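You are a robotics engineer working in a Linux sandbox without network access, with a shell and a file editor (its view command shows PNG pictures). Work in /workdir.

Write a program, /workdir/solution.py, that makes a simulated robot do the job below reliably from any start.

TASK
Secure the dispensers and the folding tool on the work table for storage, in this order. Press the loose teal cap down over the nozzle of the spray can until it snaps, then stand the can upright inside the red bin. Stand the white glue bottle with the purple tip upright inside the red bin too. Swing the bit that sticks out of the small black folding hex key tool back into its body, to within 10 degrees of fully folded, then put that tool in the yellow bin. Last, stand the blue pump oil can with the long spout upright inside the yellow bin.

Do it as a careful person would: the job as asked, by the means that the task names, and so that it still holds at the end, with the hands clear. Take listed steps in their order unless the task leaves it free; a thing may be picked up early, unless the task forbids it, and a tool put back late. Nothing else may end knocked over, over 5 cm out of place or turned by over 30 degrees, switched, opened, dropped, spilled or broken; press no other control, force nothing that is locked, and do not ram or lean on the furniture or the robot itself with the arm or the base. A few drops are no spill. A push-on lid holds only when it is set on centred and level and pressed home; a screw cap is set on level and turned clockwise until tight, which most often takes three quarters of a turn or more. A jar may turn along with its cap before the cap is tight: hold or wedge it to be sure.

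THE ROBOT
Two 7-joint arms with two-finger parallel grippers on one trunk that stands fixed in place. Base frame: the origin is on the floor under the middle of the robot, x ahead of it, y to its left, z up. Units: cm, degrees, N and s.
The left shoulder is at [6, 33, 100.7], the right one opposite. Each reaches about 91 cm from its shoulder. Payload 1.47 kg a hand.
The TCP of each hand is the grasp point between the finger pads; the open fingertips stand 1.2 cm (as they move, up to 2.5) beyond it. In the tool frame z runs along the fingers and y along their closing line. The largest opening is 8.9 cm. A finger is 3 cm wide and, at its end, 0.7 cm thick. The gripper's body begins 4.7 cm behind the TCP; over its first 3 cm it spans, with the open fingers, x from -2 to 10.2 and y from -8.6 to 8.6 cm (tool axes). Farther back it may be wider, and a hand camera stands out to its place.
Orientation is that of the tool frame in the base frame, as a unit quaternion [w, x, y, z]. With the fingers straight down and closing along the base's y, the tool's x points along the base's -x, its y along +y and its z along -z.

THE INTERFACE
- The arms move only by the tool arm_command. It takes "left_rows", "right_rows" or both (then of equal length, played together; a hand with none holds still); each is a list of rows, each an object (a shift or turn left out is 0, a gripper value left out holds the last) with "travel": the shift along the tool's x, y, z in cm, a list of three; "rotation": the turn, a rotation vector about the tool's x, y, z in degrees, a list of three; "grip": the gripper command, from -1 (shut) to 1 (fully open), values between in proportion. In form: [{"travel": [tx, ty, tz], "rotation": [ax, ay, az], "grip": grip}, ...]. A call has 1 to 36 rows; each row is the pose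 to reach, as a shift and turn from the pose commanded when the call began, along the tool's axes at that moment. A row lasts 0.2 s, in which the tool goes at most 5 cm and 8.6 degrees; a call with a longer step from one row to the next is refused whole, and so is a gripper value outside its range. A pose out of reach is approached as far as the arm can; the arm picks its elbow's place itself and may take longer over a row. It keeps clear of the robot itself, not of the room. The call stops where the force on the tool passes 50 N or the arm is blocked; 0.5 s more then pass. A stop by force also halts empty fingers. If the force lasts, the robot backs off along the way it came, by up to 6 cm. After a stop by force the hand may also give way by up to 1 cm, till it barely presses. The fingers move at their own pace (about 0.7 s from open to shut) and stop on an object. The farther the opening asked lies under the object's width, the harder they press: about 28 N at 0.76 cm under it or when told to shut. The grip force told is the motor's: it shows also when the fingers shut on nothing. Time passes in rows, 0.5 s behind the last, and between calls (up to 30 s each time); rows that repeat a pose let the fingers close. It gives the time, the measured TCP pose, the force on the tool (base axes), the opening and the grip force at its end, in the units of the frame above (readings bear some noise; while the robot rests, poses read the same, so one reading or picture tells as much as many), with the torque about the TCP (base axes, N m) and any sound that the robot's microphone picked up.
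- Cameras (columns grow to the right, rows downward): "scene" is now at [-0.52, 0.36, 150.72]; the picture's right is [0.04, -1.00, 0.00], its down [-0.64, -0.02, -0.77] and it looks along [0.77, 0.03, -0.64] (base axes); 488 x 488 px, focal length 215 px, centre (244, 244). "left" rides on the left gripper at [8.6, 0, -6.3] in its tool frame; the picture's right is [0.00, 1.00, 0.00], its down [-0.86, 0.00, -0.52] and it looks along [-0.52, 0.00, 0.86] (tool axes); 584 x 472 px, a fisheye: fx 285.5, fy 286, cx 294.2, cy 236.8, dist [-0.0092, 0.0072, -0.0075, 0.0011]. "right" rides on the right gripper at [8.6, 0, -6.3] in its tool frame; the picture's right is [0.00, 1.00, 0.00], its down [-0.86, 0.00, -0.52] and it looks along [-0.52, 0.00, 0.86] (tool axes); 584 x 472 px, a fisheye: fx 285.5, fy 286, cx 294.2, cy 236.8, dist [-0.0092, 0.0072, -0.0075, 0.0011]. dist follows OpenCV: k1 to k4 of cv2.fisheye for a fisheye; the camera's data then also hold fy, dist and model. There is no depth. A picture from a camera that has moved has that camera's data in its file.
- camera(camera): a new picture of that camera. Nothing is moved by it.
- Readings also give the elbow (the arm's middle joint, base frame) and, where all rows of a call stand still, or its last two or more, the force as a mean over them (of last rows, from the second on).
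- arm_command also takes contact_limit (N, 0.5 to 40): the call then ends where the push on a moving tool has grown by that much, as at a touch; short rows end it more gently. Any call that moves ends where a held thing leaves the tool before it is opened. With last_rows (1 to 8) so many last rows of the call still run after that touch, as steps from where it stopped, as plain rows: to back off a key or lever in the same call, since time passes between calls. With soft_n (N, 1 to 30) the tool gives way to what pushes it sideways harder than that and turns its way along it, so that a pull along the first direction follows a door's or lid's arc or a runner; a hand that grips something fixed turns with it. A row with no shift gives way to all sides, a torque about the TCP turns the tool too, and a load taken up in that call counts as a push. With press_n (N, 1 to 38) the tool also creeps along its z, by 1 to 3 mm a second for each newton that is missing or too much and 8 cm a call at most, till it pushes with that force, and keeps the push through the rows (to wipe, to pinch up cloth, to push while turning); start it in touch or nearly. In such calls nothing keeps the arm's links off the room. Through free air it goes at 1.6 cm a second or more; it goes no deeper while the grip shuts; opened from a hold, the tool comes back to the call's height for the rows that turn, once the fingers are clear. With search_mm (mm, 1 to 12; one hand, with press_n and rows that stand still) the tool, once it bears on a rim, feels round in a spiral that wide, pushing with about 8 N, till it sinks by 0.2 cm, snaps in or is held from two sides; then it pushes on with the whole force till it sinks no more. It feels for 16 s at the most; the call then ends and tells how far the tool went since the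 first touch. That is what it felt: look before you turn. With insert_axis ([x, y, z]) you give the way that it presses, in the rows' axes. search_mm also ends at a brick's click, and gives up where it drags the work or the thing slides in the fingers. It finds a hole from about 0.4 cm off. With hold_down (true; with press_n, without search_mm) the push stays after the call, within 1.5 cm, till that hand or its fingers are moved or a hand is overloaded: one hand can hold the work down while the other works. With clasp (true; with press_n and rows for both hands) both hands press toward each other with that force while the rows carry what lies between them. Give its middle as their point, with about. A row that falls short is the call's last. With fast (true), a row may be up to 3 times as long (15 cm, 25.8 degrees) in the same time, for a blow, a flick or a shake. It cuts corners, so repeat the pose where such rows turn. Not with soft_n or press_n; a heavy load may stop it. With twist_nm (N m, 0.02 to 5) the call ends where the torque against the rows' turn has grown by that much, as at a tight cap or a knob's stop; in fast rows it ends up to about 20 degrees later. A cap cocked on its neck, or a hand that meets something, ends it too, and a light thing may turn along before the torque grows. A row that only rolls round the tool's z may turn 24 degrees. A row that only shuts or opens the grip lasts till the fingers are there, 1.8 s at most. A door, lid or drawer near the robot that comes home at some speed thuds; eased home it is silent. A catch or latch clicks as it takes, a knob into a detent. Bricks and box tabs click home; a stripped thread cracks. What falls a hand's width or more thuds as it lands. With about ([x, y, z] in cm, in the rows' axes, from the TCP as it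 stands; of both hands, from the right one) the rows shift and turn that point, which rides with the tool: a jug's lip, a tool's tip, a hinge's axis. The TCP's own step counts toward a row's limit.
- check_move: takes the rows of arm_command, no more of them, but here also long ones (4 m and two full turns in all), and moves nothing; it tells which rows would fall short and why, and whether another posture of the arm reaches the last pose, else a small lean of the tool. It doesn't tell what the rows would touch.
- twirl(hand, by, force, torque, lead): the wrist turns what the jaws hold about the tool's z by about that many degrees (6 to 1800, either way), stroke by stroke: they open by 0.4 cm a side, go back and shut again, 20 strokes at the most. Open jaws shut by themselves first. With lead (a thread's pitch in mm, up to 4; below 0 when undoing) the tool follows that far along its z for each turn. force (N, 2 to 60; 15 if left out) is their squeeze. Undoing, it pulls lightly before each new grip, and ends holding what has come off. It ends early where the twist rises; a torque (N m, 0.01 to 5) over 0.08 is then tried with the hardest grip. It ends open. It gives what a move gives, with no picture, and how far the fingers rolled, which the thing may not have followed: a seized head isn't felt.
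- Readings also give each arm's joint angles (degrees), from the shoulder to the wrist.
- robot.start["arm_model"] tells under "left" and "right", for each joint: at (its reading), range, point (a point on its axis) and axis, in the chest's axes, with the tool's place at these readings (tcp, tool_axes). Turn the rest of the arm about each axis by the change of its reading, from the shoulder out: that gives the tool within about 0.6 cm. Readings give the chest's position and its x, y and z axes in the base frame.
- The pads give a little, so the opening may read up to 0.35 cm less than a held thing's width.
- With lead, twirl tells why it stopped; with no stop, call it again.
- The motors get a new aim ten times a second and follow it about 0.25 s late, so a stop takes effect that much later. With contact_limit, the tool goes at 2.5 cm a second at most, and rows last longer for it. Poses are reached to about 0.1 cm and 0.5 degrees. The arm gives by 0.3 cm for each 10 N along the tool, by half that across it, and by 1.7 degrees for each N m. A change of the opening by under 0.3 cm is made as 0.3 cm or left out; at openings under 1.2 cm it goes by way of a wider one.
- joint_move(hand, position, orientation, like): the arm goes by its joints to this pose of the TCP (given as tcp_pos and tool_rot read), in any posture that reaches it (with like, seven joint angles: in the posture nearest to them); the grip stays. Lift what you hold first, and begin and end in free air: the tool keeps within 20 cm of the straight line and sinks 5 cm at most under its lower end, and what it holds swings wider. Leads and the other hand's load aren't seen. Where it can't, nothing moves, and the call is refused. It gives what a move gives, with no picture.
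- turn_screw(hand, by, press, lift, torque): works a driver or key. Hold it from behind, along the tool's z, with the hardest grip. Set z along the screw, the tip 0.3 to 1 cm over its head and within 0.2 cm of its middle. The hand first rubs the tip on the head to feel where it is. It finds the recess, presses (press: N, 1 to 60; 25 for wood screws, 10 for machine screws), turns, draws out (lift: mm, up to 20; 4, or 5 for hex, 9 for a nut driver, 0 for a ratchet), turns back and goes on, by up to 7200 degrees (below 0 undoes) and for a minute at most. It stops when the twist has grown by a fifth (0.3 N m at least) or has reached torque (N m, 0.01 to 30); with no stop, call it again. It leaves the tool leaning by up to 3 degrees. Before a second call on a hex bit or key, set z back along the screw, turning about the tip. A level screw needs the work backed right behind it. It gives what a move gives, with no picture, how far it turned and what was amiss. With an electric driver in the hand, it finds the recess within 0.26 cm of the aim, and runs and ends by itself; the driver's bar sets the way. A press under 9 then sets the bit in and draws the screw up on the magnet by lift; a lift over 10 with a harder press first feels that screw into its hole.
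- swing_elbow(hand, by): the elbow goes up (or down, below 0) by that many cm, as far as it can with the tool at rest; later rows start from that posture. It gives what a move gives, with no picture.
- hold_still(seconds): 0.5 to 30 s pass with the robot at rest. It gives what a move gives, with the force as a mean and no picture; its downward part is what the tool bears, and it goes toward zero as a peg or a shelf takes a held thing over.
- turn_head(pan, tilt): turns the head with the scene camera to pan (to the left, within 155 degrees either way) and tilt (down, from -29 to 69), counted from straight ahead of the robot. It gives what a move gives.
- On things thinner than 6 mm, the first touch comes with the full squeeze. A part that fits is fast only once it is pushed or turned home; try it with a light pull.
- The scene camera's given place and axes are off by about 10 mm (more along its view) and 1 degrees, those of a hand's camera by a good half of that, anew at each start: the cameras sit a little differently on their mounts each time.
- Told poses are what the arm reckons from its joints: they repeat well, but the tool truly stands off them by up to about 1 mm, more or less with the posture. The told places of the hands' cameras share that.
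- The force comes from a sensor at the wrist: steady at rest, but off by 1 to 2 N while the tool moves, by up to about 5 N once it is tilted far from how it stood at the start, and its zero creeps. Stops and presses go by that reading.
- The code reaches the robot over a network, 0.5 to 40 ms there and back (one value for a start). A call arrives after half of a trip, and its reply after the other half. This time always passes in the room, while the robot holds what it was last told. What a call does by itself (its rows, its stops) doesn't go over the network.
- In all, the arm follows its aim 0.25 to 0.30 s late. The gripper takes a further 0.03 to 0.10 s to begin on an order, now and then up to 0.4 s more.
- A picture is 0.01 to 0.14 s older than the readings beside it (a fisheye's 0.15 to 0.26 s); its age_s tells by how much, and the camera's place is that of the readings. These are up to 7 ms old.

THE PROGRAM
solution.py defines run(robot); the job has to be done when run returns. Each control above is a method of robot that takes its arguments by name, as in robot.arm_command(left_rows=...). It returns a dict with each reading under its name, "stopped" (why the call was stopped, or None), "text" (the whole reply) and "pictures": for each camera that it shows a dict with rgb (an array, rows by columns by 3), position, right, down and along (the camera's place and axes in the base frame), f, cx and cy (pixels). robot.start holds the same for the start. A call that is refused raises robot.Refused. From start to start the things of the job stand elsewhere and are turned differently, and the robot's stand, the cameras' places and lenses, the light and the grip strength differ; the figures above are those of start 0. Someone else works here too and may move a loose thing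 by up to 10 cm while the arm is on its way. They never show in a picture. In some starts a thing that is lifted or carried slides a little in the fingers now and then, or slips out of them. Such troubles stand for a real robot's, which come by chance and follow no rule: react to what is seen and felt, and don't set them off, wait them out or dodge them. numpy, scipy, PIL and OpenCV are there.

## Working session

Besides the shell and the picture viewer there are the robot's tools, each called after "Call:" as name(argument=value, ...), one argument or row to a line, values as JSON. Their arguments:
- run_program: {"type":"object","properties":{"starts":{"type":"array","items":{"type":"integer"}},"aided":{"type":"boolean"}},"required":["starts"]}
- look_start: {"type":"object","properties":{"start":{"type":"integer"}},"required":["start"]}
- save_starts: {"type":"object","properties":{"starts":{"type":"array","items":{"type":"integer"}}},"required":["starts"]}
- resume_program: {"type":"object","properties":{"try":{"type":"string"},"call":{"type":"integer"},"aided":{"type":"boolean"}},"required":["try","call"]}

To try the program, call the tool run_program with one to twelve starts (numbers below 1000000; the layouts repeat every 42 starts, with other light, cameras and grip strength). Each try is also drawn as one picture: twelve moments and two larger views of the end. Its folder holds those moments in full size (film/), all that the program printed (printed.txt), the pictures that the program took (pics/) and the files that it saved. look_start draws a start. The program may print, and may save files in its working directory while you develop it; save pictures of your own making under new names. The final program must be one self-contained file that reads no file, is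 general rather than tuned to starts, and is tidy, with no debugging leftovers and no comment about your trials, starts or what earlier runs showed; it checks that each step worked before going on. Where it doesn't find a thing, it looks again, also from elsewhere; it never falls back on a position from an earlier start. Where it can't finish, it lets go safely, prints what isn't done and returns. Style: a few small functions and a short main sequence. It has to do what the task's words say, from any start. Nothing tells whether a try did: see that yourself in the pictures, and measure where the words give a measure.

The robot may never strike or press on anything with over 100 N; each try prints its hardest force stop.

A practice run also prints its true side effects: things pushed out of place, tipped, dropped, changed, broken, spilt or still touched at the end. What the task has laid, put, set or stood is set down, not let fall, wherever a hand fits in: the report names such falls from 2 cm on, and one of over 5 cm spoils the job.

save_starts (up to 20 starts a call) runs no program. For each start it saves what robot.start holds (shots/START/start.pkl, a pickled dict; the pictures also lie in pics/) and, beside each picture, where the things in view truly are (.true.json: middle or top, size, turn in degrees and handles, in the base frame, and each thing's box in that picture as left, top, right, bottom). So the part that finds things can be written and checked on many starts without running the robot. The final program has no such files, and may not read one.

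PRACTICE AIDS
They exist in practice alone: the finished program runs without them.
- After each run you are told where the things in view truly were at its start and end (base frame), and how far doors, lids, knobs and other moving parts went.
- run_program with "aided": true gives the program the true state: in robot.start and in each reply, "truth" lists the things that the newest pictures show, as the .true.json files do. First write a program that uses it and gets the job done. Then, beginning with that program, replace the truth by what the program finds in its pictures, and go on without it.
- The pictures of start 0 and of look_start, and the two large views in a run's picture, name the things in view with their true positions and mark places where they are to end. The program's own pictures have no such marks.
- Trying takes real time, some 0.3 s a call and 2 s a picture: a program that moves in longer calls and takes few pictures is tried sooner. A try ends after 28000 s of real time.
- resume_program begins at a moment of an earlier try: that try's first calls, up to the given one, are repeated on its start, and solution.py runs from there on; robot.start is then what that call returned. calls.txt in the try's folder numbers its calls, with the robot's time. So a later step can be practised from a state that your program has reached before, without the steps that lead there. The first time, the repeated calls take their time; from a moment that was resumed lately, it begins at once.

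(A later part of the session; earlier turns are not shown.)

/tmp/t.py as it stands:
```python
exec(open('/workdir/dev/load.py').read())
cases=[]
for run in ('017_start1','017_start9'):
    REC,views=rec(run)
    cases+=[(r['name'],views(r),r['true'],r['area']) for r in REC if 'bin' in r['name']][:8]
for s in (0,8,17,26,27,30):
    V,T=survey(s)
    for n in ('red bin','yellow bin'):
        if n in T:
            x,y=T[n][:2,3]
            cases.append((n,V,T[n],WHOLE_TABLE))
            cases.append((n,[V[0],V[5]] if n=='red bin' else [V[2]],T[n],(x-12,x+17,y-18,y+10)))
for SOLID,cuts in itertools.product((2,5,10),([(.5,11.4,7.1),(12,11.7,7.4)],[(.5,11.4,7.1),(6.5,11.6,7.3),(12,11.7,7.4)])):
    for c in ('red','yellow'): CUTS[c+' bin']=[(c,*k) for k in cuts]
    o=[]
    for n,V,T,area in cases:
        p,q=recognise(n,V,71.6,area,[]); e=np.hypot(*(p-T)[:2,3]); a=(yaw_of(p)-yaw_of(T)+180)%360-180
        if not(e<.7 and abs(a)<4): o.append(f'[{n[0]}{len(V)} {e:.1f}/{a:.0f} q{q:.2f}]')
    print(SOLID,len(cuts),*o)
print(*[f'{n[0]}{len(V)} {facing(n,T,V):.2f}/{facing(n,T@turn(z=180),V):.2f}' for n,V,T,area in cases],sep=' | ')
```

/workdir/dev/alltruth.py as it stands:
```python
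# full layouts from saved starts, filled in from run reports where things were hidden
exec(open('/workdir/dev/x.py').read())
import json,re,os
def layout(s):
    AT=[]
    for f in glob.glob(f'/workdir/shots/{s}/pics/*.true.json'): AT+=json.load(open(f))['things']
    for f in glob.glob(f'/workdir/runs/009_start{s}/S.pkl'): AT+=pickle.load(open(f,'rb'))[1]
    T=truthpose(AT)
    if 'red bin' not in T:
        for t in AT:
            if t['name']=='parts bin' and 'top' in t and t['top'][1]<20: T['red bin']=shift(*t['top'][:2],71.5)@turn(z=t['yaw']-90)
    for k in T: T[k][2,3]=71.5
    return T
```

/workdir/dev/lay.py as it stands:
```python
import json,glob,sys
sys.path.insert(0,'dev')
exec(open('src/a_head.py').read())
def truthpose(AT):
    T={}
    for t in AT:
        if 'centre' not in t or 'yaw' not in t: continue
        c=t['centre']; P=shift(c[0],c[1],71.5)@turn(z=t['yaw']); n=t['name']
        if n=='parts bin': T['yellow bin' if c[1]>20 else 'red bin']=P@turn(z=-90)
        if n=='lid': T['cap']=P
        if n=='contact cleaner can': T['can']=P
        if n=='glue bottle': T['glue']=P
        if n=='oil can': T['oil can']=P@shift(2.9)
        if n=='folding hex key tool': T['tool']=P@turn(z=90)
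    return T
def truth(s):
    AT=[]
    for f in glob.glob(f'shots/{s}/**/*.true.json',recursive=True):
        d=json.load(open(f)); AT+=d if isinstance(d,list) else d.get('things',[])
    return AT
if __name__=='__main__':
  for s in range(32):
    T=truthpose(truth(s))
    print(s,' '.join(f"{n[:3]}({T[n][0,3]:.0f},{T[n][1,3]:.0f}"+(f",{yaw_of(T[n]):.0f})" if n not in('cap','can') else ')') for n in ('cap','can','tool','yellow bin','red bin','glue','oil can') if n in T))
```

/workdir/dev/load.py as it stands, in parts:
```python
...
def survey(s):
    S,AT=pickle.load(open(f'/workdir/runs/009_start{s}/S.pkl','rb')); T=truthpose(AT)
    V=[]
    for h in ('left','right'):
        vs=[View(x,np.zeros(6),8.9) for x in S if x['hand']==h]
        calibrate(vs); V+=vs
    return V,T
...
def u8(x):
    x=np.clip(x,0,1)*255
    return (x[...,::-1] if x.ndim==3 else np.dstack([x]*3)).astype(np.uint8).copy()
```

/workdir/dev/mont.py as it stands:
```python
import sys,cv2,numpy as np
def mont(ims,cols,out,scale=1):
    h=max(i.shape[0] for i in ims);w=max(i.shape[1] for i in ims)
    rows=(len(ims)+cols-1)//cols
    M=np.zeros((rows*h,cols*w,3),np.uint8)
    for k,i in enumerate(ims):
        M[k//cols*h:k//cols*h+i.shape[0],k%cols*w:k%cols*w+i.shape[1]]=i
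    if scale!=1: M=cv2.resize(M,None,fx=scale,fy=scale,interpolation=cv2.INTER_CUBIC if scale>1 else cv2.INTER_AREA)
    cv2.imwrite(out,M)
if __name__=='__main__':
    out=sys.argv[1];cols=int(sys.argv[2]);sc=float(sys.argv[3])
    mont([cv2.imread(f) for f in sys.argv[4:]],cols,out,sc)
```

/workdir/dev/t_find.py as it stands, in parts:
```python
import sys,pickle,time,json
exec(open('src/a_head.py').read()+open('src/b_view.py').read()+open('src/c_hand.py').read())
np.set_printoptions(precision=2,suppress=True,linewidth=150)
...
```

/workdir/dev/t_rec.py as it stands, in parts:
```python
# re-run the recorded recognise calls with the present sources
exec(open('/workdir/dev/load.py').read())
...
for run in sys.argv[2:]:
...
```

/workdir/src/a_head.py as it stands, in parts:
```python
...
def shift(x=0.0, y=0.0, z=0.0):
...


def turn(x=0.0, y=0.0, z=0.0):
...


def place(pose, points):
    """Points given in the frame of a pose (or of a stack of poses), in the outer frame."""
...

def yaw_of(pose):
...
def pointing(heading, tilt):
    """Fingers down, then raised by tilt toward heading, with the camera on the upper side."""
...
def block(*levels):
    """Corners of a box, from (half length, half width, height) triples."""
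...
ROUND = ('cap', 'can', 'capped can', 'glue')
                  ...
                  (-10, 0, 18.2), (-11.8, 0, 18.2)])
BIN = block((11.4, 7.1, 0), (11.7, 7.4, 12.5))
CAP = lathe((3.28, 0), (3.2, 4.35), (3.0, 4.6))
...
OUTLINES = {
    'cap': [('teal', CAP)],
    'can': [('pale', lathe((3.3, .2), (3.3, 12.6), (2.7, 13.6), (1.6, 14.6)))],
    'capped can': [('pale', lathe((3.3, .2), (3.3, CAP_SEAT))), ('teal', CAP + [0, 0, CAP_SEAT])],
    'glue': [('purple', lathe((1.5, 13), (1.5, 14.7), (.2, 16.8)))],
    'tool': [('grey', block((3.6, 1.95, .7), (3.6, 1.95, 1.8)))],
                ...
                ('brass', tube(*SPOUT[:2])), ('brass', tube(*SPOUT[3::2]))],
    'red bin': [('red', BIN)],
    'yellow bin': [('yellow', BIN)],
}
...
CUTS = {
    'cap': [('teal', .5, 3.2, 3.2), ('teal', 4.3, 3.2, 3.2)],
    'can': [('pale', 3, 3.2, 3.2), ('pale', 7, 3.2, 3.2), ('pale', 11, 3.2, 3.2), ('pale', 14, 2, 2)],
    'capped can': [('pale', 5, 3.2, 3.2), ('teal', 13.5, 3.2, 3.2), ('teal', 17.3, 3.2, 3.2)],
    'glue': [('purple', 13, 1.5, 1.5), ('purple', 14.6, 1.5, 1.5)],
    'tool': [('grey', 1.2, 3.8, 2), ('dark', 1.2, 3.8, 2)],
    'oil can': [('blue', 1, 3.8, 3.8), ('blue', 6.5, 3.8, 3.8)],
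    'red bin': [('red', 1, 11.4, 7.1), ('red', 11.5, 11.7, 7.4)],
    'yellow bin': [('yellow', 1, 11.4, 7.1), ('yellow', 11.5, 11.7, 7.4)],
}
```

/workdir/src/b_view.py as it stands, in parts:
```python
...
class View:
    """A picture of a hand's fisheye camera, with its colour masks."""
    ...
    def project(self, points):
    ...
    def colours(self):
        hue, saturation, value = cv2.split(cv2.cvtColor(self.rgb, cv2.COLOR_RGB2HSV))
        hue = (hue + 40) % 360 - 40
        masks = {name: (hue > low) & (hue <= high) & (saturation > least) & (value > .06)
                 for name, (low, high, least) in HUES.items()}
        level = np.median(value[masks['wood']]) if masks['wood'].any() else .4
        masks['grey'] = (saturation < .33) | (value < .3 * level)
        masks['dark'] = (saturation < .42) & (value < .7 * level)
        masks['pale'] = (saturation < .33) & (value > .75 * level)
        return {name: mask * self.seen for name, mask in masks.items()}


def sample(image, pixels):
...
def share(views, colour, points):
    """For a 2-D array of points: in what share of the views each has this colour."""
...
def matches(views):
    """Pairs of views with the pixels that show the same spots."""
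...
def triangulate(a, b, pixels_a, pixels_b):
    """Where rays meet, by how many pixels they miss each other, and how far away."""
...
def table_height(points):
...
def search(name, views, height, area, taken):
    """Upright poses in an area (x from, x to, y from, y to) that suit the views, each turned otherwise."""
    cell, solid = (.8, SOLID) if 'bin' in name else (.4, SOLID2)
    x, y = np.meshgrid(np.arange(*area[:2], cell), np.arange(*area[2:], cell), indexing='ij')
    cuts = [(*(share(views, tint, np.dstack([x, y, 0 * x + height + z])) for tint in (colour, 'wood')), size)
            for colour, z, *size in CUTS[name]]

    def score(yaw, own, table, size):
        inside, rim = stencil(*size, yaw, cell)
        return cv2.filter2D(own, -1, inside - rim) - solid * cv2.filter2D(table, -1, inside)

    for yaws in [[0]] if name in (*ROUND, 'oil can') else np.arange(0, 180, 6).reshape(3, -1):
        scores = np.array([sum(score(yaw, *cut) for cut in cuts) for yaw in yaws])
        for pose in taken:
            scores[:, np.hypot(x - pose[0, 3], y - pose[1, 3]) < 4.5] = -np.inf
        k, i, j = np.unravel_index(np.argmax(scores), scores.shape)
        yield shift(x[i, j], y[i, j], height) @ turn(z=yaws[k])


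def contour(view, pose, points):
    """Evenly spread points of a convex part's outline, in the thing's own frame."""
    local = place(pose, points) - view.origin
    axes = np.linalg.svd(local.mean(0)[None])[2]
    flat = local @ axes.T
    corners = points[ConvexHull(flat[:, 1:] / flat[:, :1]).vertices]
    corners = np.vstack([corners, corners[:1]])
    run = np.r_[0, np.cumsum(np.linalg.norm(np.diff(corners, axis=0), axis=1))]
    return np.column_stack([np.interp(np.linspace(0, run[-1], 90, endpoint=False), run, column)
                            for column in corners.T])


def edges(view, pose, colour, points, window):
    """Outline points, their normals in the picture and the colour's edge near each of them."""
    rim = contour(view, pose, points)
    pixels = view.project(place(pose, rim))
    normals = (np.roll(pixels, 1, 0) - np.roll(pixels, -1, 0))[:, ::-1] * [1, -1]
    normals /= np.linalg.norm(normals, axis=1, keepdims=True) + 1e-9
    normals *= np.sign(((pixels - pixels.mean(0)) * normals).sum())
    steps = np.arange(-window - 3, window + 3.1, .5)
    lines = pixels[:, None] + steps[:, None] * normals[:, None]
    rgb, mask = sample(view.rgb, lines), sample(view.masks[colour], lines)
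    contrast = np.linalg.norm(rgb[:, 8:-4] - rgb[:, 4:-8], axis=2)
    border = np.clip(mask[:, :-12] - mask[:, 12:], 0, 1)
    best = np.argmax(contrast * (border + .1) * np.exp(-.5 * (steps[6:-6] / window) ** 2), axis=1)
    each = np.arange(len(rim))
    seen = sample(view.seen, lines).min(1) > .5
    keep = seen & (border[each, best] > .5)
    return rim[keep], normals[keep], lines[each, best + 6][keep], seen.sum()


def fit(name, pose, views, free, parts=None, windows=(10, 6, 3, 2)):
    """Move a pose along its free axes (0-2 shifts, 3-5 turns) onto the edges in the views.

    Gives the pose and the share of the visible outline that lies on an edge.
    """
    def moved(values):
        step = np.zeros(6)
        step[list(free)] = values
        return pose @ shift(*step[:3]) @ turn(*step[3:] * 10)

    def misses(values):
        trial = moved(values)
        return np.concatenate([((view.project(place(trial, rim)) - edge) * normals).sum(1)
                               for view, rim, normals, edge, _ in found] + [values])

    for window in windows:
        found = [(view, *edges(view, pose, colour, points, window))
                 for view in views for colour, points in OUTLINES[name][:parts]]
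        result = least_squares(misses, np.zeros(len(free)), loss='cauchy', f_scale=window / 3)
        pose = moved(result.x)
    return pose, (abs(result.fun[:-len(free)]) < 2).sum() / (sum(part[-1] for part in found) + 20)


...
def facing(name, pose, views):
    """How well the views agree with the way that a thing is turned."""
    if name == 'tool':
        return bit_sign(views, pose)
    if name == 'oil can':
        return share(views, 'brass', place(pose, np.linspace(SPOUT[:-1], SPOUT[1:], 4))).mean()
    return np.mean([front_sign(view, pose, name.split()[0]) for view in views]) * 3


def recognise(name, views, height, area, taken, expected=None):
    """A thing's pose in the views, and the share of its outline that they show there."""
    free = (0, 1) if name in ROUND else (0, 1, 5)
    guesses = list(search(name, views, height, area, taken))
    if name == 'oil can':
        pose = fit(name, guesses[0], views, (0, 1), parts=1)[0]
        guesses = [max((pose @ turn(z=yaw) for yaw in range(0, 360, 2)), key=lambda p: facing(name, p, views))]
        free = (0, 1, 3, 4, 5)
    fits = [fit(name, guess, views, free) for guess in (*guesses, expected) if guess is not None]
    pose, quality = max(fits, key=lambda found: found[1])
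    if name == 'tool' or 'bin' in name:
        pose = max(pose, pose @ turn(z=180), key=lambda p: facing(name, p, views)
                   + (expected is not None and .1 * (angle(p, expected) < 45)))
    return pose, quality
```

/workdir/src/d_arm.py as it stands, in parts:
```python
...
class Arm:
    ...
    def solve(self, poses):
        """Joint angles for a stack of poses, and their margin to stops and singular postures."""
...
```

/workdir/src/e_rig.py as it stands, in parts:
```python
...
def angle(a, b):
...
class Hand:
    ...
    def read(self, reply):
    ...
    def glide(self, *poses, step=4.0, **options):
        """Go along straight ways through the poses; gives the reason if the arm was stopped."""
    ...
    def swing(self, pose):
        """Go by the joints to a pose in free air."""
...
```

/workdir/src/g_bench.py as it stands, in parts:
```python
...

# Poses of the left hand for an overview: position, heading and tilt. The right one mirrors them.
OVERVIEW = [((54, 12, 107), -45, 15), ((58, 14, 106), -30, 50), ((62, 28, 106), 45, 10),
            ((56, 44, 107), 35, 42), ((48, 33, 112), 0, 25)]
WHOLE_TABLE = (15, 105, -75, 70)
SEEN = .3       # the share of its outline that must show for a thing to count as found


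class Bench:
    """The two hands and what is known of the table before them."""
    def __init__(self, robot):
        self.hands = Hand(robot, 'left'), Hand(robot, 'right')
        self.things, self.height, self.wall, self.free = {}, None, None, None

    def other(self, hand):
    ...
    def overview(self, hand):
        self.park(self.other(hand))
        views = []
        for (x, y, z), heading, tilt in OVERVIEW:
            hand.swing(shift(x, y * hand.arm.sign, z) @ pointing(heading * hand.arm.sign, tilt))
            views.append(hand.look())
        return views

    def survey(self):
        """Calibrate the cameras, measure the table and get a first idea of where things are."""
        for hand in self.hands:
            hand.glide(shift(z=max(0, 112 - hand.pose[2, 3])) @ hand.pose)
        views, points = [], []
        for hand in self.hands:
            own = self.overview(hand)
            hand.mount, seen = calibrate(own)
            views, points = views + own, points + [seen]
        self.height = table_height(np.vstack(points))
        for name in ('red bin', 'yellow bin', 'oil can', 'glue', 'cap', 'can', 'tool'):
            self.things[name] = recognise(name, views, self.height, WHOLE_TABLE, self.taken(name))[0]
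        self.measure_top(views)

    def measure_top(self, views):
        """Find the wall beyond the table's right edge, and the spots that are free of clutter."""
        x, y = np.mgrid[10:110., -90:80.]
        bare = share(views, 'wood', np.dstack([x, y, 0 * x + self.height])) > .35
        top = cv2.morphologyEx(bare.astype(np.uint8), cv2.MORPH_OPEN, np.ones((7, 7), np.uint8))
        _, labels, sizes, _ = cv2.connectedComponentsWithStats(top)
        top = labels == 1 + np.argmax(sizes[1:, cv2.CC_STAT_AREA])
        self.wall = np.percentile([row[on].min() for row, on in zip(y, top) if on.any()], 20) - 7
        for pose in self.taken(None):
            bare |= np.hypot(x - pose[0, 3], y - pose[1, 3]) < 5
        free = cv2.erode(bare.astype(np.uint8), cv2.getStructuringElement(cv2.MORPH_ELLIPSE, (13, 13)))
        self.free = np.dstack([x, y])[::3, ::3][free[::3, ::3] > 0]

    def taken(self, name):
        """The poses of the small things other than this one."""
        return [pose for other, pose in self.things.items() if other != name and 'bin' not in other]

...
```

```bash
cd /workdir; python - <<'E'
import re
def sub(f,a,b,c=1):
    s=open(f).read(); assert a in s,(f,a); open(f,'w').write(s.replace(a,b,c))
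sub('src/a_head.py',"BIN = block((11.4, 7.1, 0), (11.7, 7.4, 12.5))","""BIN = [block((11.4, 7.1, 0), (11.55, 7.25, 6.6)), block((.1, 7.1, 0), (.4, 7.4, 12.5)) - [11.3, 0, 0],
       *(block((11.4, .1, 0), (11.7, .4, 12.5)) + [0, y, 0] for y in (-7, 7))]""")
sub('src/a_head.py',"[('red', BIN)]","[('red', part) for part in BIN]")
sub('src/a_head.py',"[('yellow', BIN)]","[('yellow', part) for part in BIN]")
sub('src/a_head.py',"[('red', 1, 11.4, 7.1), ('red', 11.5, 11.7, 7.4)]","[('red', .5, 11.4, 7.1), ('red', 12, 11.7, 7.4)]")
sub('src/a_head.py',"[('yellow', 1, 11.4, 7.1), ('yellow', 11.5, 11.7, 7.4)]","[('yellow', .5, 11.4, 7.1), ('yellow', 12, 11.7, 7.4)]")
s=open('src/b_view.py').read()
i=s.index('def edges'); j=s.index('    steps = np.arange(-window')
s=s[:i]+'''def outline(view, pose, parts):
    """Points of the outline that convex parts have together, their pixels and their normals there."""
    rims = np.array([contour(view, pose, points) for points in parts])
    pixels = view.project(place(pose, rims))
    normals = (np.roll(pixels, 1, 1) - np.roll(pixels, -1, 1))[..., ::-1] * [1, -1]
    normals /= np.linalg.norm(normals, axis=2, keepdims=True) + 1e-9
    normals *= np.sign(((pixels - pixels.mean(1, keepdims=True)) * normals).sum((1, 2), keepdims=True))
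    covered = np.zeros(view.seen.shape, np.uint8)
    for polygon in pixels:
        cv2.fillPoly(covered, [polygon.round().astype(np.int32)], 1)
    outer = sample(covered, pixels + 2.5 * normals) == 0
    return rims[outer], pixels[outer], normals[outer]


def edges(view, pose, colour, parts, window):
    """Outline points, their normals in the picture and the colour's edge near each of them."""
    rim, pixels, normals = outline(view, pose, [points for tint, points in parts if tint == colour])
'''+s[j:]
s=s.replace('''        found = [(view, *edges(view, pose, colour, points, window))
                 for view in views for colour, points in OUTLINES[name][:parts]]
''','''        found = [(view, *edges(view, pose, colour, parts, window)) for view in views for colour in dict(parts)]
''')
s=s.replace('def fit(name, pose, views, free, parts=None, windows=(10, 6, 3, 2)):','def fit(parts, pose, views, free):').replace('for window in windows:','for window in (10, 6, 3, 2):')
s=s.replace("fit(name, guesses[0], views, (0, 1), parts=1)","fit(OUTLINES[name][:1], guesses[0], views, (0, 1))")
s=s.replace("    fits = [fit(name, guess,","""    if 'bin' in name:
        guesses += [guess @ turn(z=180) for guess in guesses]
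    fits = [fit(OUTLINES[name], guess,""")
i=s.index("    pose, quality = max(fits")
s=s[:i]+'''    pose, quality = max(fits, key=lambda found: found[1] + ('bin' in name and facing(name, found[0], views)))
    if name == 'tool':
        pose = max(pose, pose @ turn(z=180), key=lambda p: facing(name, p, views)
                   + (expected is not None and .1 * (angle(p, expected) < 45)))
    return pose, quality
'''
s=s.replace("for view in views]) * 3","for view in views])")
open('src/b_view.py','w').write(s)
E
sed -i 's/^for SOLID,cuts in .*/for SOLID in (1,2,4):/; /CUTS\[c+/d; s/print(SOLID,len(cuts),\*o)/print(SOLID,*o,np.array(qs),time.process_time())/; s/    o=\[\]/    o=[];qs=[]/; s/; e=np.hypot/; qs.append(q); e=np.hypot/' /tmp/t.py; sed -i '$d' /tmp/t.py; python /tmp/t.py
```

```text
1 [r1 2.6/-180 q0.63] [r2 3.1/180 q0.57] [r1 5.5/90 q0.29] [r1 9.1/-90 q0.00] [r1 9.1/-90 q0.00] [r1 9.1/-90 q0.00] [r1 9.1/-90 q0.00] [y1 4.2/-93 q0.29] [0.82 0.92 0.86 0.63 0.57 0.29 0.82 0.82 0.88 0.95 0.91 0.   0.   0.   0.   0.88 0.86 0.94 0.79 0.86 0.92 0.94 0.85 0.92 0.93 0.9  0.29 0.95 0.91
 0.91 0.72 0.95 0.93 0.92 0.88 0.9  0.84 0.92 0.9 ] 40.676113055
2 [r1 2.6/-180 q0.64] [r2 3.1/180 q0.57] [r1 13.0/-180 q0.42] [r1 9.1/-178 q0.16] [r1 8.5/-84 q0.00] [r1 7.0/-145 q0.21] [r1 9.1/-178 q0.16] [y1 5.7/-94 q0.54] [0.82 0.92 0.87 0.64 0.57 0.42 0.82 0.82 0.88 0.95 0.91 0.16 0.   0.21 0.16 0.88 0.86 0.94 0.85 0.86 0.92 0.94 0.85 0.92 0.93 0.9  0.54 0.95 0.91
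 0.91 0.72 0.95 0.93 0.92 0.88 0.9  0.84 0.92 0.89] 60.08387412
4 [r1 2.6/-180 q0.64] [r2 2.3/-180 q0.58] [r1 14.2/-180 q0.39] [r1 4.5/179 q0.11] [r1 4.6/-180 q0.09] [r1 9.7/35 q0.20] [r1 4.3/180 q0.10] [y1 5.7/-94 q0.51] [0.82 0.92 0.86 0.64 0.58 0.39 0.82 0.82 0.88 0.95 0.91 0.11 0.09 0.2  0.1  0.88 0.86 0.94 0.85 0.86 0.92 0.94 0.85 0.92 0.93 0.9  0.51 0.95 0.88
 0.91 0.72 0.95 0.93 0.92 0.87 0.9  0.85 0.92 0.89] 79.298548232
```

```bash
cd /workdir; python - <<'E'
s=open('src/b_view.py').read()
i=s.index('def recognise')
s=s[:i]+'''def recognise(name, views, height, area, taken, expected=None):
    """A thing's pose in the views, and the share of its outline that they show there."""
    def merit(found):
        pose, quality = found
        kept = expected is not None and angle(pose, expected) < 45
        return quality + (name not in ROUND and facing(name, pose, views)) + .05 * kept

    def best(guesses):
        return max((fit(OUTLINES[name], guess, views, free) for guess in guesses), key=merit)

    free = (0, 1) if name in ROUND else (0, 1, 3, 4, 5) if name == 'oil can' else (0, 1, 5)
    guesses = list(search(name, views, height, area, taken))
    if name == 'oil can':
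        pose = fit(OUTLINES[name][:1], guesses[0], views, (0, 1))[0]
        guesses = [max((pose @ turn(z=yaw) for yaw in range(0, 360, 2)), key=lambda p: facing(name, p, views))]
    pose, quality = best(guesses + [expected] * (expected is not None))
    if name in (*ROUND, 'oil can'):
        return pose, quality
    slides = (0, -2.5, 2.5) if 'bin' in name else (0,)
    return best(pose @ shift(x) @ turn(z=yaw) for x in slides for yaw in (0, 180))
'''
s=s.replace("(.8, SOLID) if 'bin' in name else (.4, SOLID2)","(.8, 4) if 'bin' in name else (.4, 0)")
open('src/b_view.py','w').write(s)
E
sed -i 's/for SOLID in (1,2,4):/for SOLID in (4,):/' /tmp/t.py; python /tmp/t.py; python dev/t_rec.py all 017_start1
cat > dev/t_sv.py <<'E'
exec(open('/workdir/dev/load.py').read())
for s in (0,8,17,26,27,30):
    V,T=survey(s); found={}; o=[]
    for n in ('oil can', 'glue', 'cap', 'can', 'tool'):
        p,q=recognise(n,V,71.6,WHOLE_TABLE,list(found.values())); found[n]=p
        e=np.hypot(*(p-T[n])[:2,3]); a=0 if n in ROUND else (yaw_of(p)-yaw_of(T[n])+180)%360-180
        o.append(f'{n} {e:.1f}/{a:.0f} q{q:.2f}')
    print(s,*o,sep=' | ')
E
python dev/t_sv.py
```

```text
4 [r1 2.6/-180 q0.63] [r2 3.0/-180 q0.58] [r1 11.3/-180 q0.43] [r1 6.9/-145 q0.22] [r1 6.4/-145 q0.21] [r1 7.0/-145 q0.21] [r1 6.8/-146 q0.22] [y1 2.3/179 q0.51] [0.82 0.92 0.86 0.63 0.58 0.43 0.82 0.82 0.88 0.95 0.9  0.22 0.21 0.21 0.22 0.89 0.85 0.94 0.85 0.87 0.92 0.94 0.85 0.92 0.93 0.91 0.87 0.95 0.89
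 0.91 0.51 0.95 0.93 0.92 0.88 0.9  0.84 0.92 0.9 ] 46.159919134
017_start1 red bin n10 0.1/0 q0.82 | n2 0.3/-0 q0.86 | n1 2.6/-180 q0.64 <<< | n2 3.0/-180 q0.58 <<< | n1 0.4/-180 q0.70 <<<
017_start1 yellow bin n10 0.1/0 q0.92 | n2 0.1/-0 q0.82 | n2 0.1/-0 q0.83
017_start1 oil can n10 0.2/1 q0.73
017_start1 glue n10 0.1 q0.94 | n2 0.1 q0.90 | n1 0.5 q0.78 | n2 0.3 q0.87
017_start1 cap n10 0.0 q0.85 | n2 0.1 q0.90 | n1 0.1 q0.45
017_start1 can n10 0.1 q0.73 | n2 0.0 q0.55 | n1 0.3 q0.65
017_start1 tool n10 0.2/2 q0.80 | n2 0.4/-2 q0.85 | n1 0.0/-0 q0.66 | n2 0.3/-3 q0.81 | n1 0.0/-0 q0.67
017_start1 capped can n2 0.1 q0.71 | n1 0.0 q0.78 | n2 0.1 q0.70 | n1 0.3 q0.64 | n2 0.2 q0.65
0 | oil can 0.1/-2 q0.78 | glue 0.1/0 q0.95 | cap 0.1/0 q0.69 | can 0.1/0 q0.73 | tool 0.3/-2 q0.88
8 | oil can 0.1/0 q0.83 | glue 0.0/0 q0.95 | cap 0.1/0 q0.74 | can 0.1/0 q0.72 | tool 44.2/-88 q0.59
17 | oil can 0.2/1 q0.81 | glue 0.2/0 q0.89 | cap 0.1/0 q0.79 | can 0.2/0 q0.72 | tool 0.4/1 q0.87
26 | oil can 0.3/-1 q0.71 | glue 0.1/0 q0.96 | cap 0.2/0 q0.93 | can 0.2/0 q0.50 | tool 0.1/1 q0.69
27 | oil can 0.1/-2 q0.80 | glue 0.1/0 q0.95 | cap 0.1/0 q0.86 | can 36.6/0 q0.35 | tool 0.1/1 q0.88
30 | oil can 1.0/0 q0.71 | glue 0.2/0 q0.93 | cap 0.1/0 q0.95 | can 0.1/0 q0.74 | tool 0.4/3 q0.77
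```

```bash
cd /workdir; cat > /tmp/t2.py <<'E'
exec(open('/workdir/dev/load.py').read())
ims=[]
for s,n in ((8,'tool'),(27,'can')):
    V,T=survey(s); tk=[T[k] for k in ('oil can','glue','cap')]+([T['can']] if n=='tool' else [])
    print(s,n,'true',T[n][:2,3],fit(OUTLINES[n],T[n],V,(0,1,5) if n=='tool' else (0,1))[1], facing(n,T[n],V) if n=='tool' else '')
    for g in search(n,V,71.6,WHOLE_TABLE,tk):
        p,q=fit(OUTLINES[n],g,V,(0,1,5) if n=='tool' else (0,1)); print('  ',g[:2,3],yaw_of(g).round(),q, [facing(n,p@turn(z=a),V) for a in (0,180)] if n=='tool' else '')
    x, y = np.mgrid[15:105:.2, -75:70:.2]
    for c,z,*_ in CUTS[n][:3]: ims.append(u8(share(V,c,np.dstack([x,y,0*x+71.6+z]))[::-1,::-1]))
    ims.append(u8(V[4].rgb))
mont(ims,3,'/tmp/m.png',.7)
E
python /tmp/t2.py
```

```text
8 tool true [69.6 14.6] 0.7473684210526316 0.64510834
   [69.4 14.6] 54.0 0.75 [np.float32(0.11274712), np.float32(0.90839034)]
   [69.4 14.6] 78.0 0.7530120481927711 [np.float32(0.1091957), np.float32(0.91016436)]
   [90.6 53.8] 174.0 0.5723404255319149 [np.float32(0.53673863), np.float32(0.37607098)]
27 can true [32.1 14. ] 0.5631868131868132 
   [61.  -8.2] 0.0 0.3476190476190476 
```

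View /tmp/m.png

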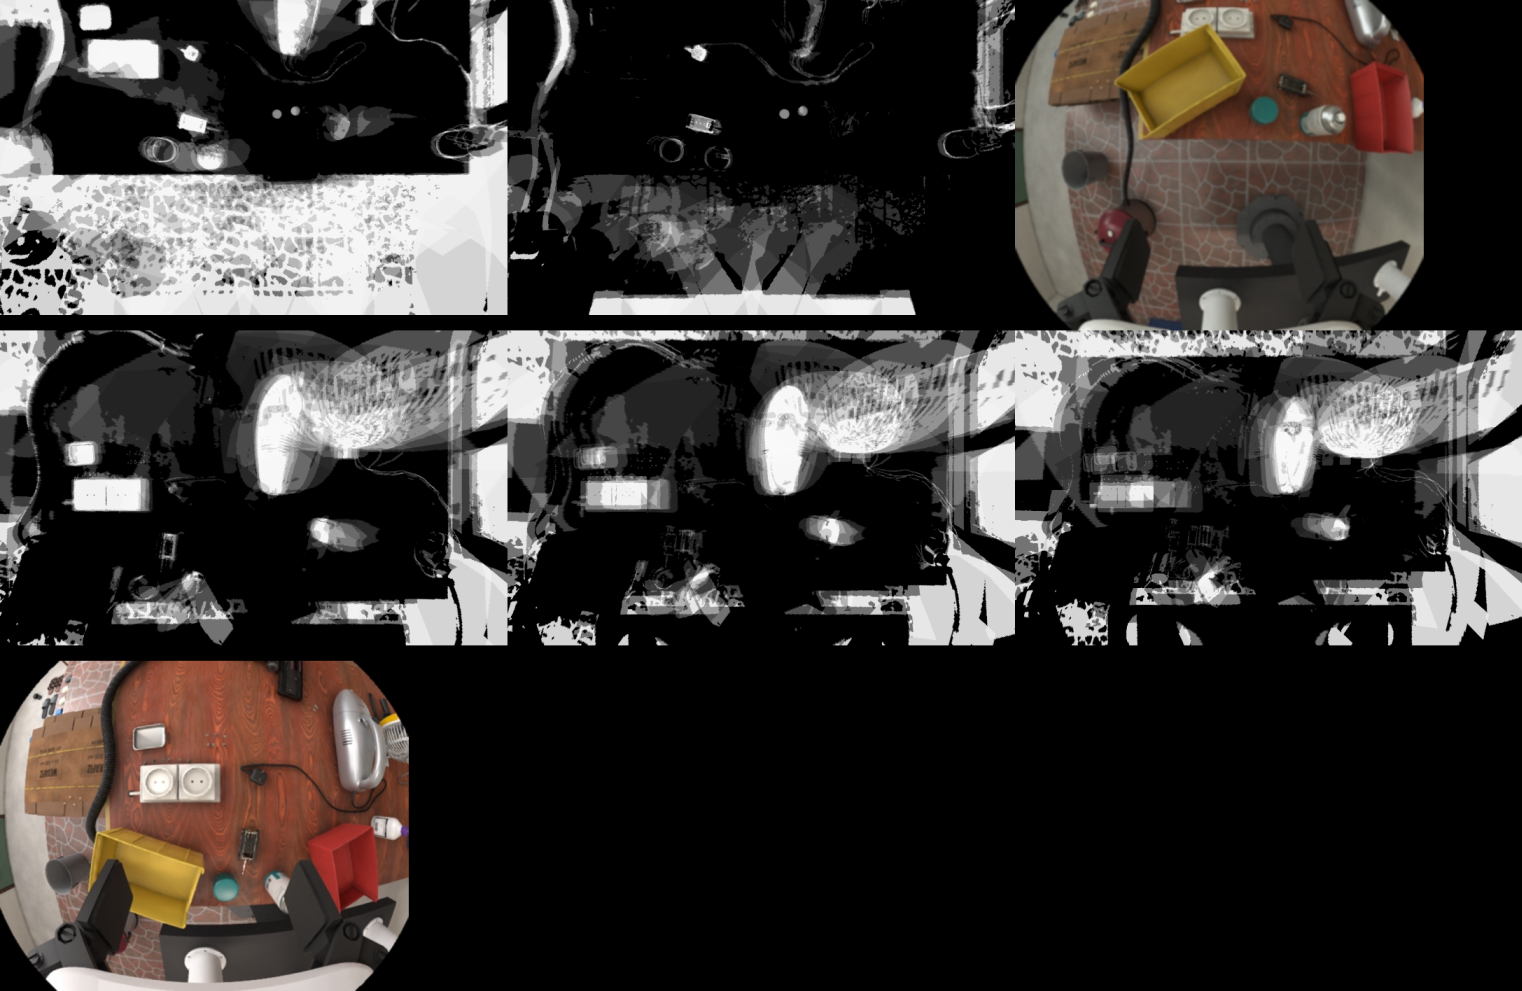

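```bash
cd /workdir; python - <<'E'
s=open('src/b_view.py').read()
i=s.index("    for yaws in [[0]] if name in"); j=s.index('def contour')
s=s[:i]+'''    yaws = np.arange(0, 1 if name in (*ROUND, 'oil can') else 180, 6)
    scores = np.array([sum(score(yaw, *cut) for cut in cuts) for yaw in yaws])
    for pose in taken:
        scores[:, np.hypot(x - pose[0, 3], y - pose[1, 3]) < 4.5] = -np.inf
    least = scores.max() - .5 * abs(scores.max())
    for _ in range(4):
        k, i, j = np.unravel_index(np.argmax(scores), scores.shape)
        if scores[k, i, j] >= least:
            yield shift(x[i, j], y[i, j], height) @ turn(z=yaws[k])
        alike = abs((yaws - yaws[k] + 90) % 180 - 90) < 45
        scores[alike[:, None, None] & (np.hypot(x - x[i, j], y - y[i, j]) < 5)] = -np.inf


'''+s[j:]
s=s.replace("that suit the views, each turned otherwise.","that suit the views, the best first.")
i=s.index('def recognise')
s=s[:i]+'''def recognise(name, views, height, area, taken, expected=None):
    """A thing's pose in the views, and the share of its outline that they show there."""
    def kept(pose):
        return .05 * (expected is not None and angle(pose, expected) < 45)

    def best(guesses):
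        fits = [fit(OUTLINES[name], guess, views, free) for guess in guesses]
        return max(fits, key=lambda found: found[1] + kept(found[0]))

    free = (0, 1) if name in ROUND else (0, 1, 3, 4, 5) if name == 'oil can' else (0, 1, 5)
    guesses = list(search(name, views, height, area, taken))
    if name == 'oil can':
        pose = fit(OUTLINES[name][:1], guesses[0], views, (0, 1))[0]
        guesses = [max((pose @ turn(z=yaw) for yaw in range(0, 360, 2)), key=lambda p: facing(name, p, views))]
    pose, quality = best(guesses + [expected] * (expected is not None))
    if 'bin' in name:
        pose, quality = best(pose @ shift(x) @ turn(z=yaw) for x in (0, -2.5, 2.5) for yaw in (0, 180))
    if name == 'tool' or 'bin' in name:
        pose = max(pose, pose @ turn(z=180), key=lambda p: facing(name, p, views) + kept(p))
    return pose, quality
'''
s=s.replace("        return {name: mask * self.seen","        masks['tin'] = masks['pale'] | masks['teal']\n        return {name: mask * self.seen")
open('src/b_view.py','w').write(s)
s=open('src/a_head.py').read()
s=s.replace("'can': [('pale', lathe","'can': [('tin', lathe").replace("'can': [('pale', 3, 3.2, 3.2), ('pale', 7, 3.2, 3.2), ('pale', 11, 3.2, 3.2), ('pale', 14, 2, 2)]","'can': [('tin', 3, 3.2, 3.2), ('tin', 7, 3.2, 3.2), ('tin', 11, 3.2, 3.2), ('pale', 14, 2, 2)]")
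open('src/a_head.py','w').write(s)
E
python /tmp/t.py; python dev/t_rec.py "red bin,can,capped can,tool" 017_start1; python dev/t_sv.py
```

```text
4 [0.82 0.92 0.86 0.78 0.76 0.76 0.82 0.82 0.88 0.95 0.9  0.79 0.78 0.8  0.81 0.89 0.86 0.94 0.85 0.87 0.93 0.94 0.85 0.92 0.93 0.91 0.87 0.95 0.89
 0.91 0.72 0.95 0.93 0.91 0.88 0.9  0.84 0.92 0.9 ] 41.303725793
017_start1 red bin n10 0.2/0 q0.82 | n2 0.3/-0 q0.86 | n1 0.4/-0 q0.78 | n2 0.2/-0 q0.78 | n1 0.4/0 q0.76
017_start1 can n10 0.0 q0.72 | n2 0.0 q0.55 | n1 0.3 q0.65
017_start1 tool n10 0.2/2 q0.80 | n2 0.4/-2 q0.86 | n1 0.0/-0 q0.67 | n2 0.3/-3 q0.83 | n1 0.0/-1 q0.66
017_start1 capped can n2 0.1 q0.71 | n1 0.0 q0.78 | n2 0.1 q0.70 | n1 0.3 q0.64 | n2 0.2 q0.65
0 | oil can 0.1/-2 q0.78 | glue 0.1/0 q0.95 | cap 0.1/0 q0.69 | can 0.1/0 q0.73 | tool 0.3/-2 q0.89
8 | oil can 0.1/0 q0.83 | glue 0.0/0 q0.95 | cap 0.1/0 q0.74 | can 0.1/0 q0.71 | tool 0.2/1 q0.75
17 | oil can 0.2/1 q0.81 | glue 0.2/0 q0.89 | cap 0.1/0 q0.79 | can 0.2/0 q0.75 | tool 0.4/1 q0.87
26 | oil can 0.3/-1 q0.71 | glue 0.1/0 q0.96 | cap 0.2/0 q0.93 | can 0.2/0 q0.52 | tool 0.2/-0 q0.70
27 | oil can 0.1/-2 q0.80 | glue 0.1/0 q0.95 | cap 0.1/0 q0.86 | can 92.0/0 q0.44 | tool 0.1/1 q0.88
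30 | oil can 1.0/0 q0.71 | glue 0.2/0 q0.93 | cap 0.1/0 q0.95 | can 0.1/0 q0.86 | tool 0.2/-3 q0.80
```

```bash
cd /workdir; cat > /tmp/t2.py <<'E'
exec(open('/workdir/dev/load.py').read())
V,T=survey(27); n='can'; tk=[T[k] for k in ('oil can','glue','cap')]
print('true',fit(OUTLINES[n],T[n],V,(0,1))[1])
for g in search(n,V,71.6,WHOLE_TABLE,tk): print(g[:2,3],fit(OUTLINES[n],g,V,(0,1))[1])
ims=[]
for v in V:
    im=u8(v.rgb*(.5+.5*v.seen[...,None])*1.3)
    for p in v.project(place(T[n],contour(v,T[n],OUTLINES[n][0][1])))[::3]: cv2.circle(im,tuple(int(a) for a in p),1,(0,255,0),-1)
    ims.append(im); print(v.origin)
mont(ims,5,'/tmp/m.png',.55)
E
python /tmp/t2.py; python dev/lay.py | cut -c1-170
```

```text
true 0.5934065934065934
[61.  -8.2] 0.3476190476190476
[59.4 32.2] 0.30603448275862066
[ 46.2 -75. ] 0.33181818181818185
[ 71.8 -75. ] 0.4405594405594406
[ 58.33   7.96 114.87]
[ 58.34  14.04 115.77]
[ 66.42  32.74 113.27]
[ 57.24  45.1  116.68]
[ 52.43  33.21 120.72]
[ 59.08  -7.31 116.01]
[ 58.61 -13.89 117.22]
[ 67.32 -33.42 114.36]
[ 57.71 -45.25 118.14]
[ 53.34 -33.13 122.  ]
0 can(61,8) too(72,17,125) yel(65,37,123) red(68,-14,109) glu(72,-36,-20) oil(79,-54,32)
1 cap(52,18) can(52,4) too(65,11,67) yel(56,39,33) red(56,-14,8) glu(50,-36,-84) oil(52,-52,89)
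2 cap(57,23) can(56,13) too(68,21,-64) yel(60,39,-162) red(63,-3,-179) glu(56,-26,2) oil(54,-55,-86)
3 can(54,13) too(71,14,-32) yel(58,44,-67) red(61,-8,73) glu(66,-28,-102) oil(63,-48,-8)
4 can(70,24) too(54,18,-59) yel(63,48,-52) red(65,-3,-82) glu(67,-24,168) oil(56,-53,-131)
5 cap(57,23) can(72,22) too(57,13,-63) yel(61,40,-93) red(62,-4,-19) glu(61,-30,142) oil(69,-56,-16)
6 cap(37,33) can(52,28) too(46,19,174) yel(39,52,13) red(43,-1,-4) glu(40,-19,150) oil(58,-45,-175)
7 cap(62,23) can(60,14) too(71,20,-99) yel(65,40,85) glu(61,-30,-170) oil(82,-47,-166)
8 can(60,10) too(70,15,-104) yel(67,42,122) glu(68,-27,155) oil(64,-59,-104)
9 cap(52,23) can(51,13) too(66,17,-103) yel(56,45,-90) red(58,-10,90) glu(60,-27,-22) oil(59,-50,71)
10 can(60,7) too(72,18,45) yel(64,39,-123) red(65,-9,-8) glu(59,-37,79) oil(73,-30,100)
11 cap(57,18) can(53,6) too(69,6,-45) yel(64,39,-123) red(62,-11,11) glu(54,-33,-119) oil(58,-64,-66)
12 cap(57,23) can(54,14) too(68,12,142) yel(62,41,-4) red(63,-14,175) glu(57,-32,138) oil(62,-58,-44)
13 cap(37,23) can(40,8) too(48,20,110) yel(42,43,-56) red(41,-11,165) glu(48,-28,142) oil(60,-54,-38)
14 can(67,21) too(72,10,100) yel(66,44,-74) red(61,-9,27) glu(60,-27,-165) oil(80,-55,66)
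15 cap(57,23) can(63,11) too(72,16,61) yel(64,46,-85) red(60,-6,30) glu(54,-30,25) oil(66,-60,-73)
16 can(59,4) too(68,13,92) yel(60,42,-14) red(58,-15,90) glu(54,-32,175) oil(50,-57,-167)
17 cap(32,28) can(43,27) too(70,20,58) yel(36,49,-86) red(33,2,-85) glu(35,-26,-48) oil(39,-43,161)
18 cap(42,28) can(53,24) too(59,12,88) yel(53,50,78) red(45,-2,102) glu(38,-28,-151) oil(62,-48,177)
19 cap(47,33) can(48,19) too(60,24,28) yel(48,51,-90) red(53,0,90) glu(52,-18,98) oil(71,-45,1)
20 can(68,25) too(66,15,180) yel(61,46,-5) red(56,-5,-60) glu(47,-26,-115) oil(52,-50,-78)
21 can(73,19) too(69,9,109) yel(68,46,92) glu(72,-32,163) oil(76,-48,74)
22 cap(57,23) can(60,6) too(70,28,7) yel(62,46,-22) glu(72,-32,11) oil(64,-48,8)
23 cap(57,23) can(58,10) too(69,13,131) yel(59,42,1) glu(54,-32,112) oil(82,-42,9)
24 cap(57,18) can(55,2) too(71,12,60) yel(63,36,10) glu(66,-35,-174) oil(54,-40,101)
25 cap(57,18) can(55,3) too(68,7,-17) yel(60,36,-105) glu(68,-34,131) oil(75,-54,-34)
26 cap(62,28) can(58,7) too(77,19,87) yel(68,45,6) glu(58,-21,86) oil(83,-43,142)
27 cap(32,28) can(32,14) too(43,22,173) yel(37,47,-107) red(35,-6,-158) glu(48,-23,-1) oil(41,-53,-17)
28 cap(52,28) can(50,20) too(62,22,103) yel(54,49,-87) red(56,0,34) glu(63,-24,-89) oil(59,-36,-13)
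29 cap(52,23) can(51,7) too(66,19,-124) yel(52,46,-102) red(56,-11,162) glu(68,-29,-89) oil(52,-35,114)
30 cap(32,28) can(43,27) too(40,17,-161) yel(36,51,171) red(36,-4,28) glu(38,-21,141) oil(59,-52,1)
31 cap(57,23) can(71,21) too(69,13,7) yel(63,42,-157) glu(52,-45,-87) oil(75,-51,-57)
```

View /tmp/m.png

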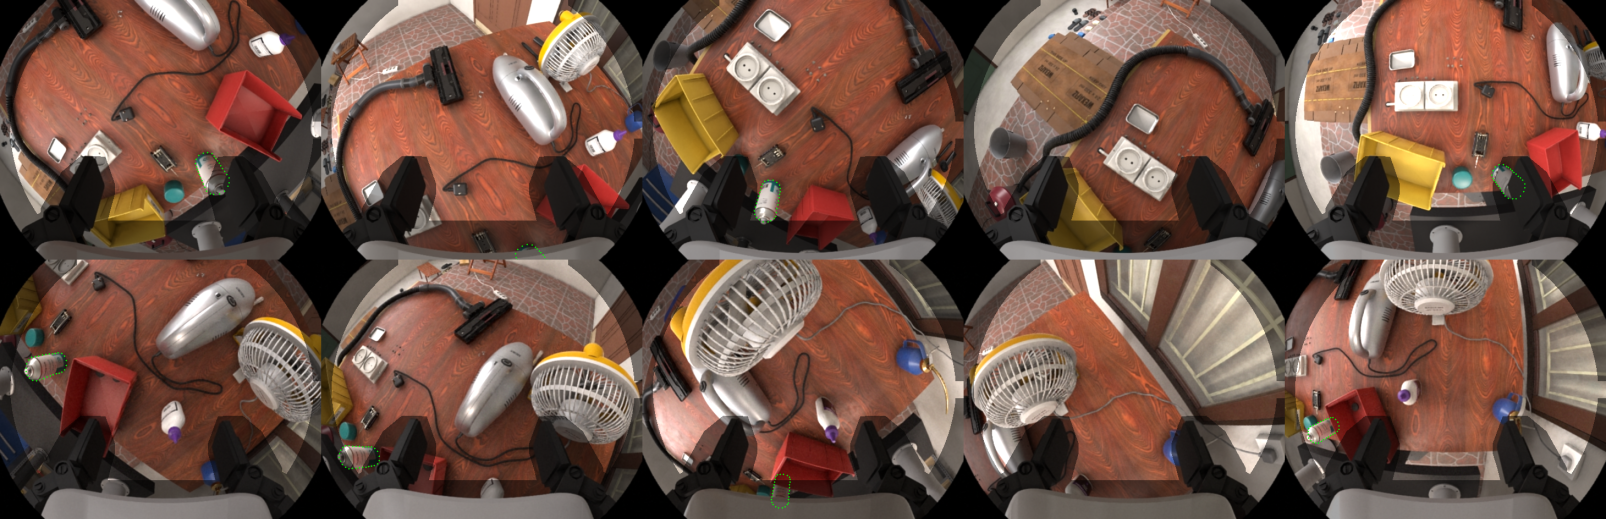

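```bash
cd /workdir; python - <<'E'
s=open('src/g_bench.py').read()
def sub(a,b):
    global s; assert a in s,a; s=s.replace(a,b)
sub('''# Poses of the left hand for an overview: position, heading and tilt. The right one mirrors them.
OVERVIEW = [((54, 12, 107), -45, 15), ((58, 14, 106), -30, 50), ((62, 28, 106), 45, 10),
            ((56, 44, 107), 35, 42), ((48, 33, 112), 0, 25)]
WHOLE_TABLE = (15, 105, -75, 70)
SEEN = .3       # the share of its outline that must show for a thing to count as found
''','''# Poses of the left hand for an overview, from the table's front edge: position, heading and
# tilt. The right hand mirrors them.
OVERVIEW = [((6, 12, 35), -45, 15), ((10, 14, 34), -30, 50), ((14, 28, 34), 45, 10),
            ((8, 44, 35), 35, 42), ((0, 33, 40), 0, 25)]
SEEN = .35      # the share of its outline that must show for a thing to count as found
''')
sub('''        self.things, self.height, self.wall, self.free = {}, None, None, None
''','''        self.things, self.height, self.area, self.wall, self.free = {}, None, None, None, None
''')
sub('''            hand.swing(shift(x, y * hand.arm.sign, z) @ pointing(heading * hand.arm.sign, tilt))
''','''            hand.swing(shift(x + np.clip(self.area[0], 33, 50), y * hand.arm.sign, z + self.height)
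                       @ pointing(heading * hand.arm.sign, tilt))
''')
sub('''        for hand in self.hands:
            hand.glide(shift(z=max''','''        first = [View(hand.reply['pictures'][hand.side], hand.mount, hand.opening) for hand in self.hands]
        self.measure_top(first, np.vstack([triangulate(*pair)[0] for pair in matches(first)]))
        for hand in self.hands:
            hand.glide(shift(z=max''')
sub('''        self.height = table_height(np.vstack(points))
''','''        self.measure_top(views, np.vstack(points))
''')
sub('''WHOLE_TABLE, self.taken(name))[0]
        self.measure_top(views)
''','''self.area, self.taken(name))[0]
''')
i=s.index('    def measure_top'); j=s.index('    def taken')
s=s[:i]+'''    def measure_top(self, views, points):
        """Find the table's height and edges, the wall on its right and its bare spots."""
        self.height = table_height(points)
        x, y = np.mgrid[10:110., -90:80.]
        bare = share(views, 'wood', np.dstack([x, y, 0 * x + self.height])) > .35
        top = cv2.morphologyEx(bare.astype(np.uint8), cv2.MORPH_OPEN, np.ones((7, 7), np.uint8))
        _, labels, sizes, _ = cv2.connectedComponentsWithStats(top)
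        top = labels == 1 + np.argmax(sizes[1:, cv2.CC_STAT_AREA])
        front = np.percentile([line[on].min() for line, on in zip(x.T, top.T) if on.any()], 15)
        right = np.percentile([line[on].min() for line, on in zip(y, top) if on.any()], 20)
        self.area, self.wall = (front, front + 55, right, 70), right - 7
        self.bare = bare

'''+s[j:]
open('src/g_bench.py','w').write(s)
E
cat > /tmp/t2.py <<'E'
exec(open('/workdir/dev/alltruth.py').read())
for s in range(32):
    class R: start=pickle.load(open(f'shots/{s}/start.pkl','rb'))
    b=Bench(R); first=[View(h.reply['pictures'][h.side],h.mount,h.opening) for h in b.hands]
    P=np.vstack([triangulate(*p)[0] for p in matches(first)]); b.measure_top(first,P); T=layout(s)
    print(f"{s}: n{(abs(P[:,2]-b.height)<1.5).sum()}/{len(P)} h{b.height:.1f} f{b.area[0]:.0f} cap{T['cap'][0,3] if 'cap' in T else 0:.0f}",end=' | ')
for f in (33,40,50):
    print(f,b.hands[0].arm.solve(np.array([shift(x+f,y,z+71.5)@pointing(h,t) for (x,y,z),h,t in OVERVIEW]))[1])
E
python /tmp/t2.py
```

```text
0: n12/242 h70.9 f54 cap62 | 1: n3/125 h61.1 f45 cap52 | 2: n8/219 h63.5 f48 cap57 | 3: n14/209 h67.6 f52 cap0 | 4: n9/226 h69.5 f48 cap0 | 5: n9/186 h66.9 f50 cap57 | 6: n11/33 h70.3 f30 cap37 | 7: n4/105 h59.0 f56 cap62 | 8: n7/149 h71.9 f55 cap62 | 9: n8/267 h64.6 f44 cap52 | 10: n13/252 h69.5 f52 cap0 | 11: n9/221 h67.8 f51 cap57 | 12: n11/254 h71.8 f47 cap57 | 13: n17/26 h71.1 f30 cap37 | 14: n4/185 h58.8 f49 cap0 | 15: n15/235 h62.0 f48 cap57 | 16: n21/155 h71.6 f40 cap0 | 17: n18/19 h73.7 f26 cap32 | 18: n8/159 h65.7 f35 cap42 | 19: n8/112 h72.5 f51 cap47 | 
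numpy/_core/fromnumeric.py:3860: RuntimeWarning: Mean of empty slice.
  return _methods._mean(a, axis=axis, dtype=dtype,
numpy/_core/_methods.py:144: RuntimeWarning: invalid value encountered in scalar divide
  ret = ret.dtype.type(ret / rcount)
Traceback (most recent call last):
  File "/tmp/t2.py", line 5, in <module>
    P=np.vstack([triangulate(*p)[0] for p in matches(first)]); b.measure_top(first,P); T=layout(s)
                                                               ~~~~~~~~~~~~~^^^^^^^^^
  File "/workdir/src/g_bench.py", line 58, in measure_top
    top = labels == 1 + np.argmax(sizes[1:, cv2.CC_STAT_AREA])
                        ~~~~~~~~~^^^^^^^^^^^^^^^^^^^^^^^^^^^^^
ValueError: attempt to get argmax of an empty sequence
```

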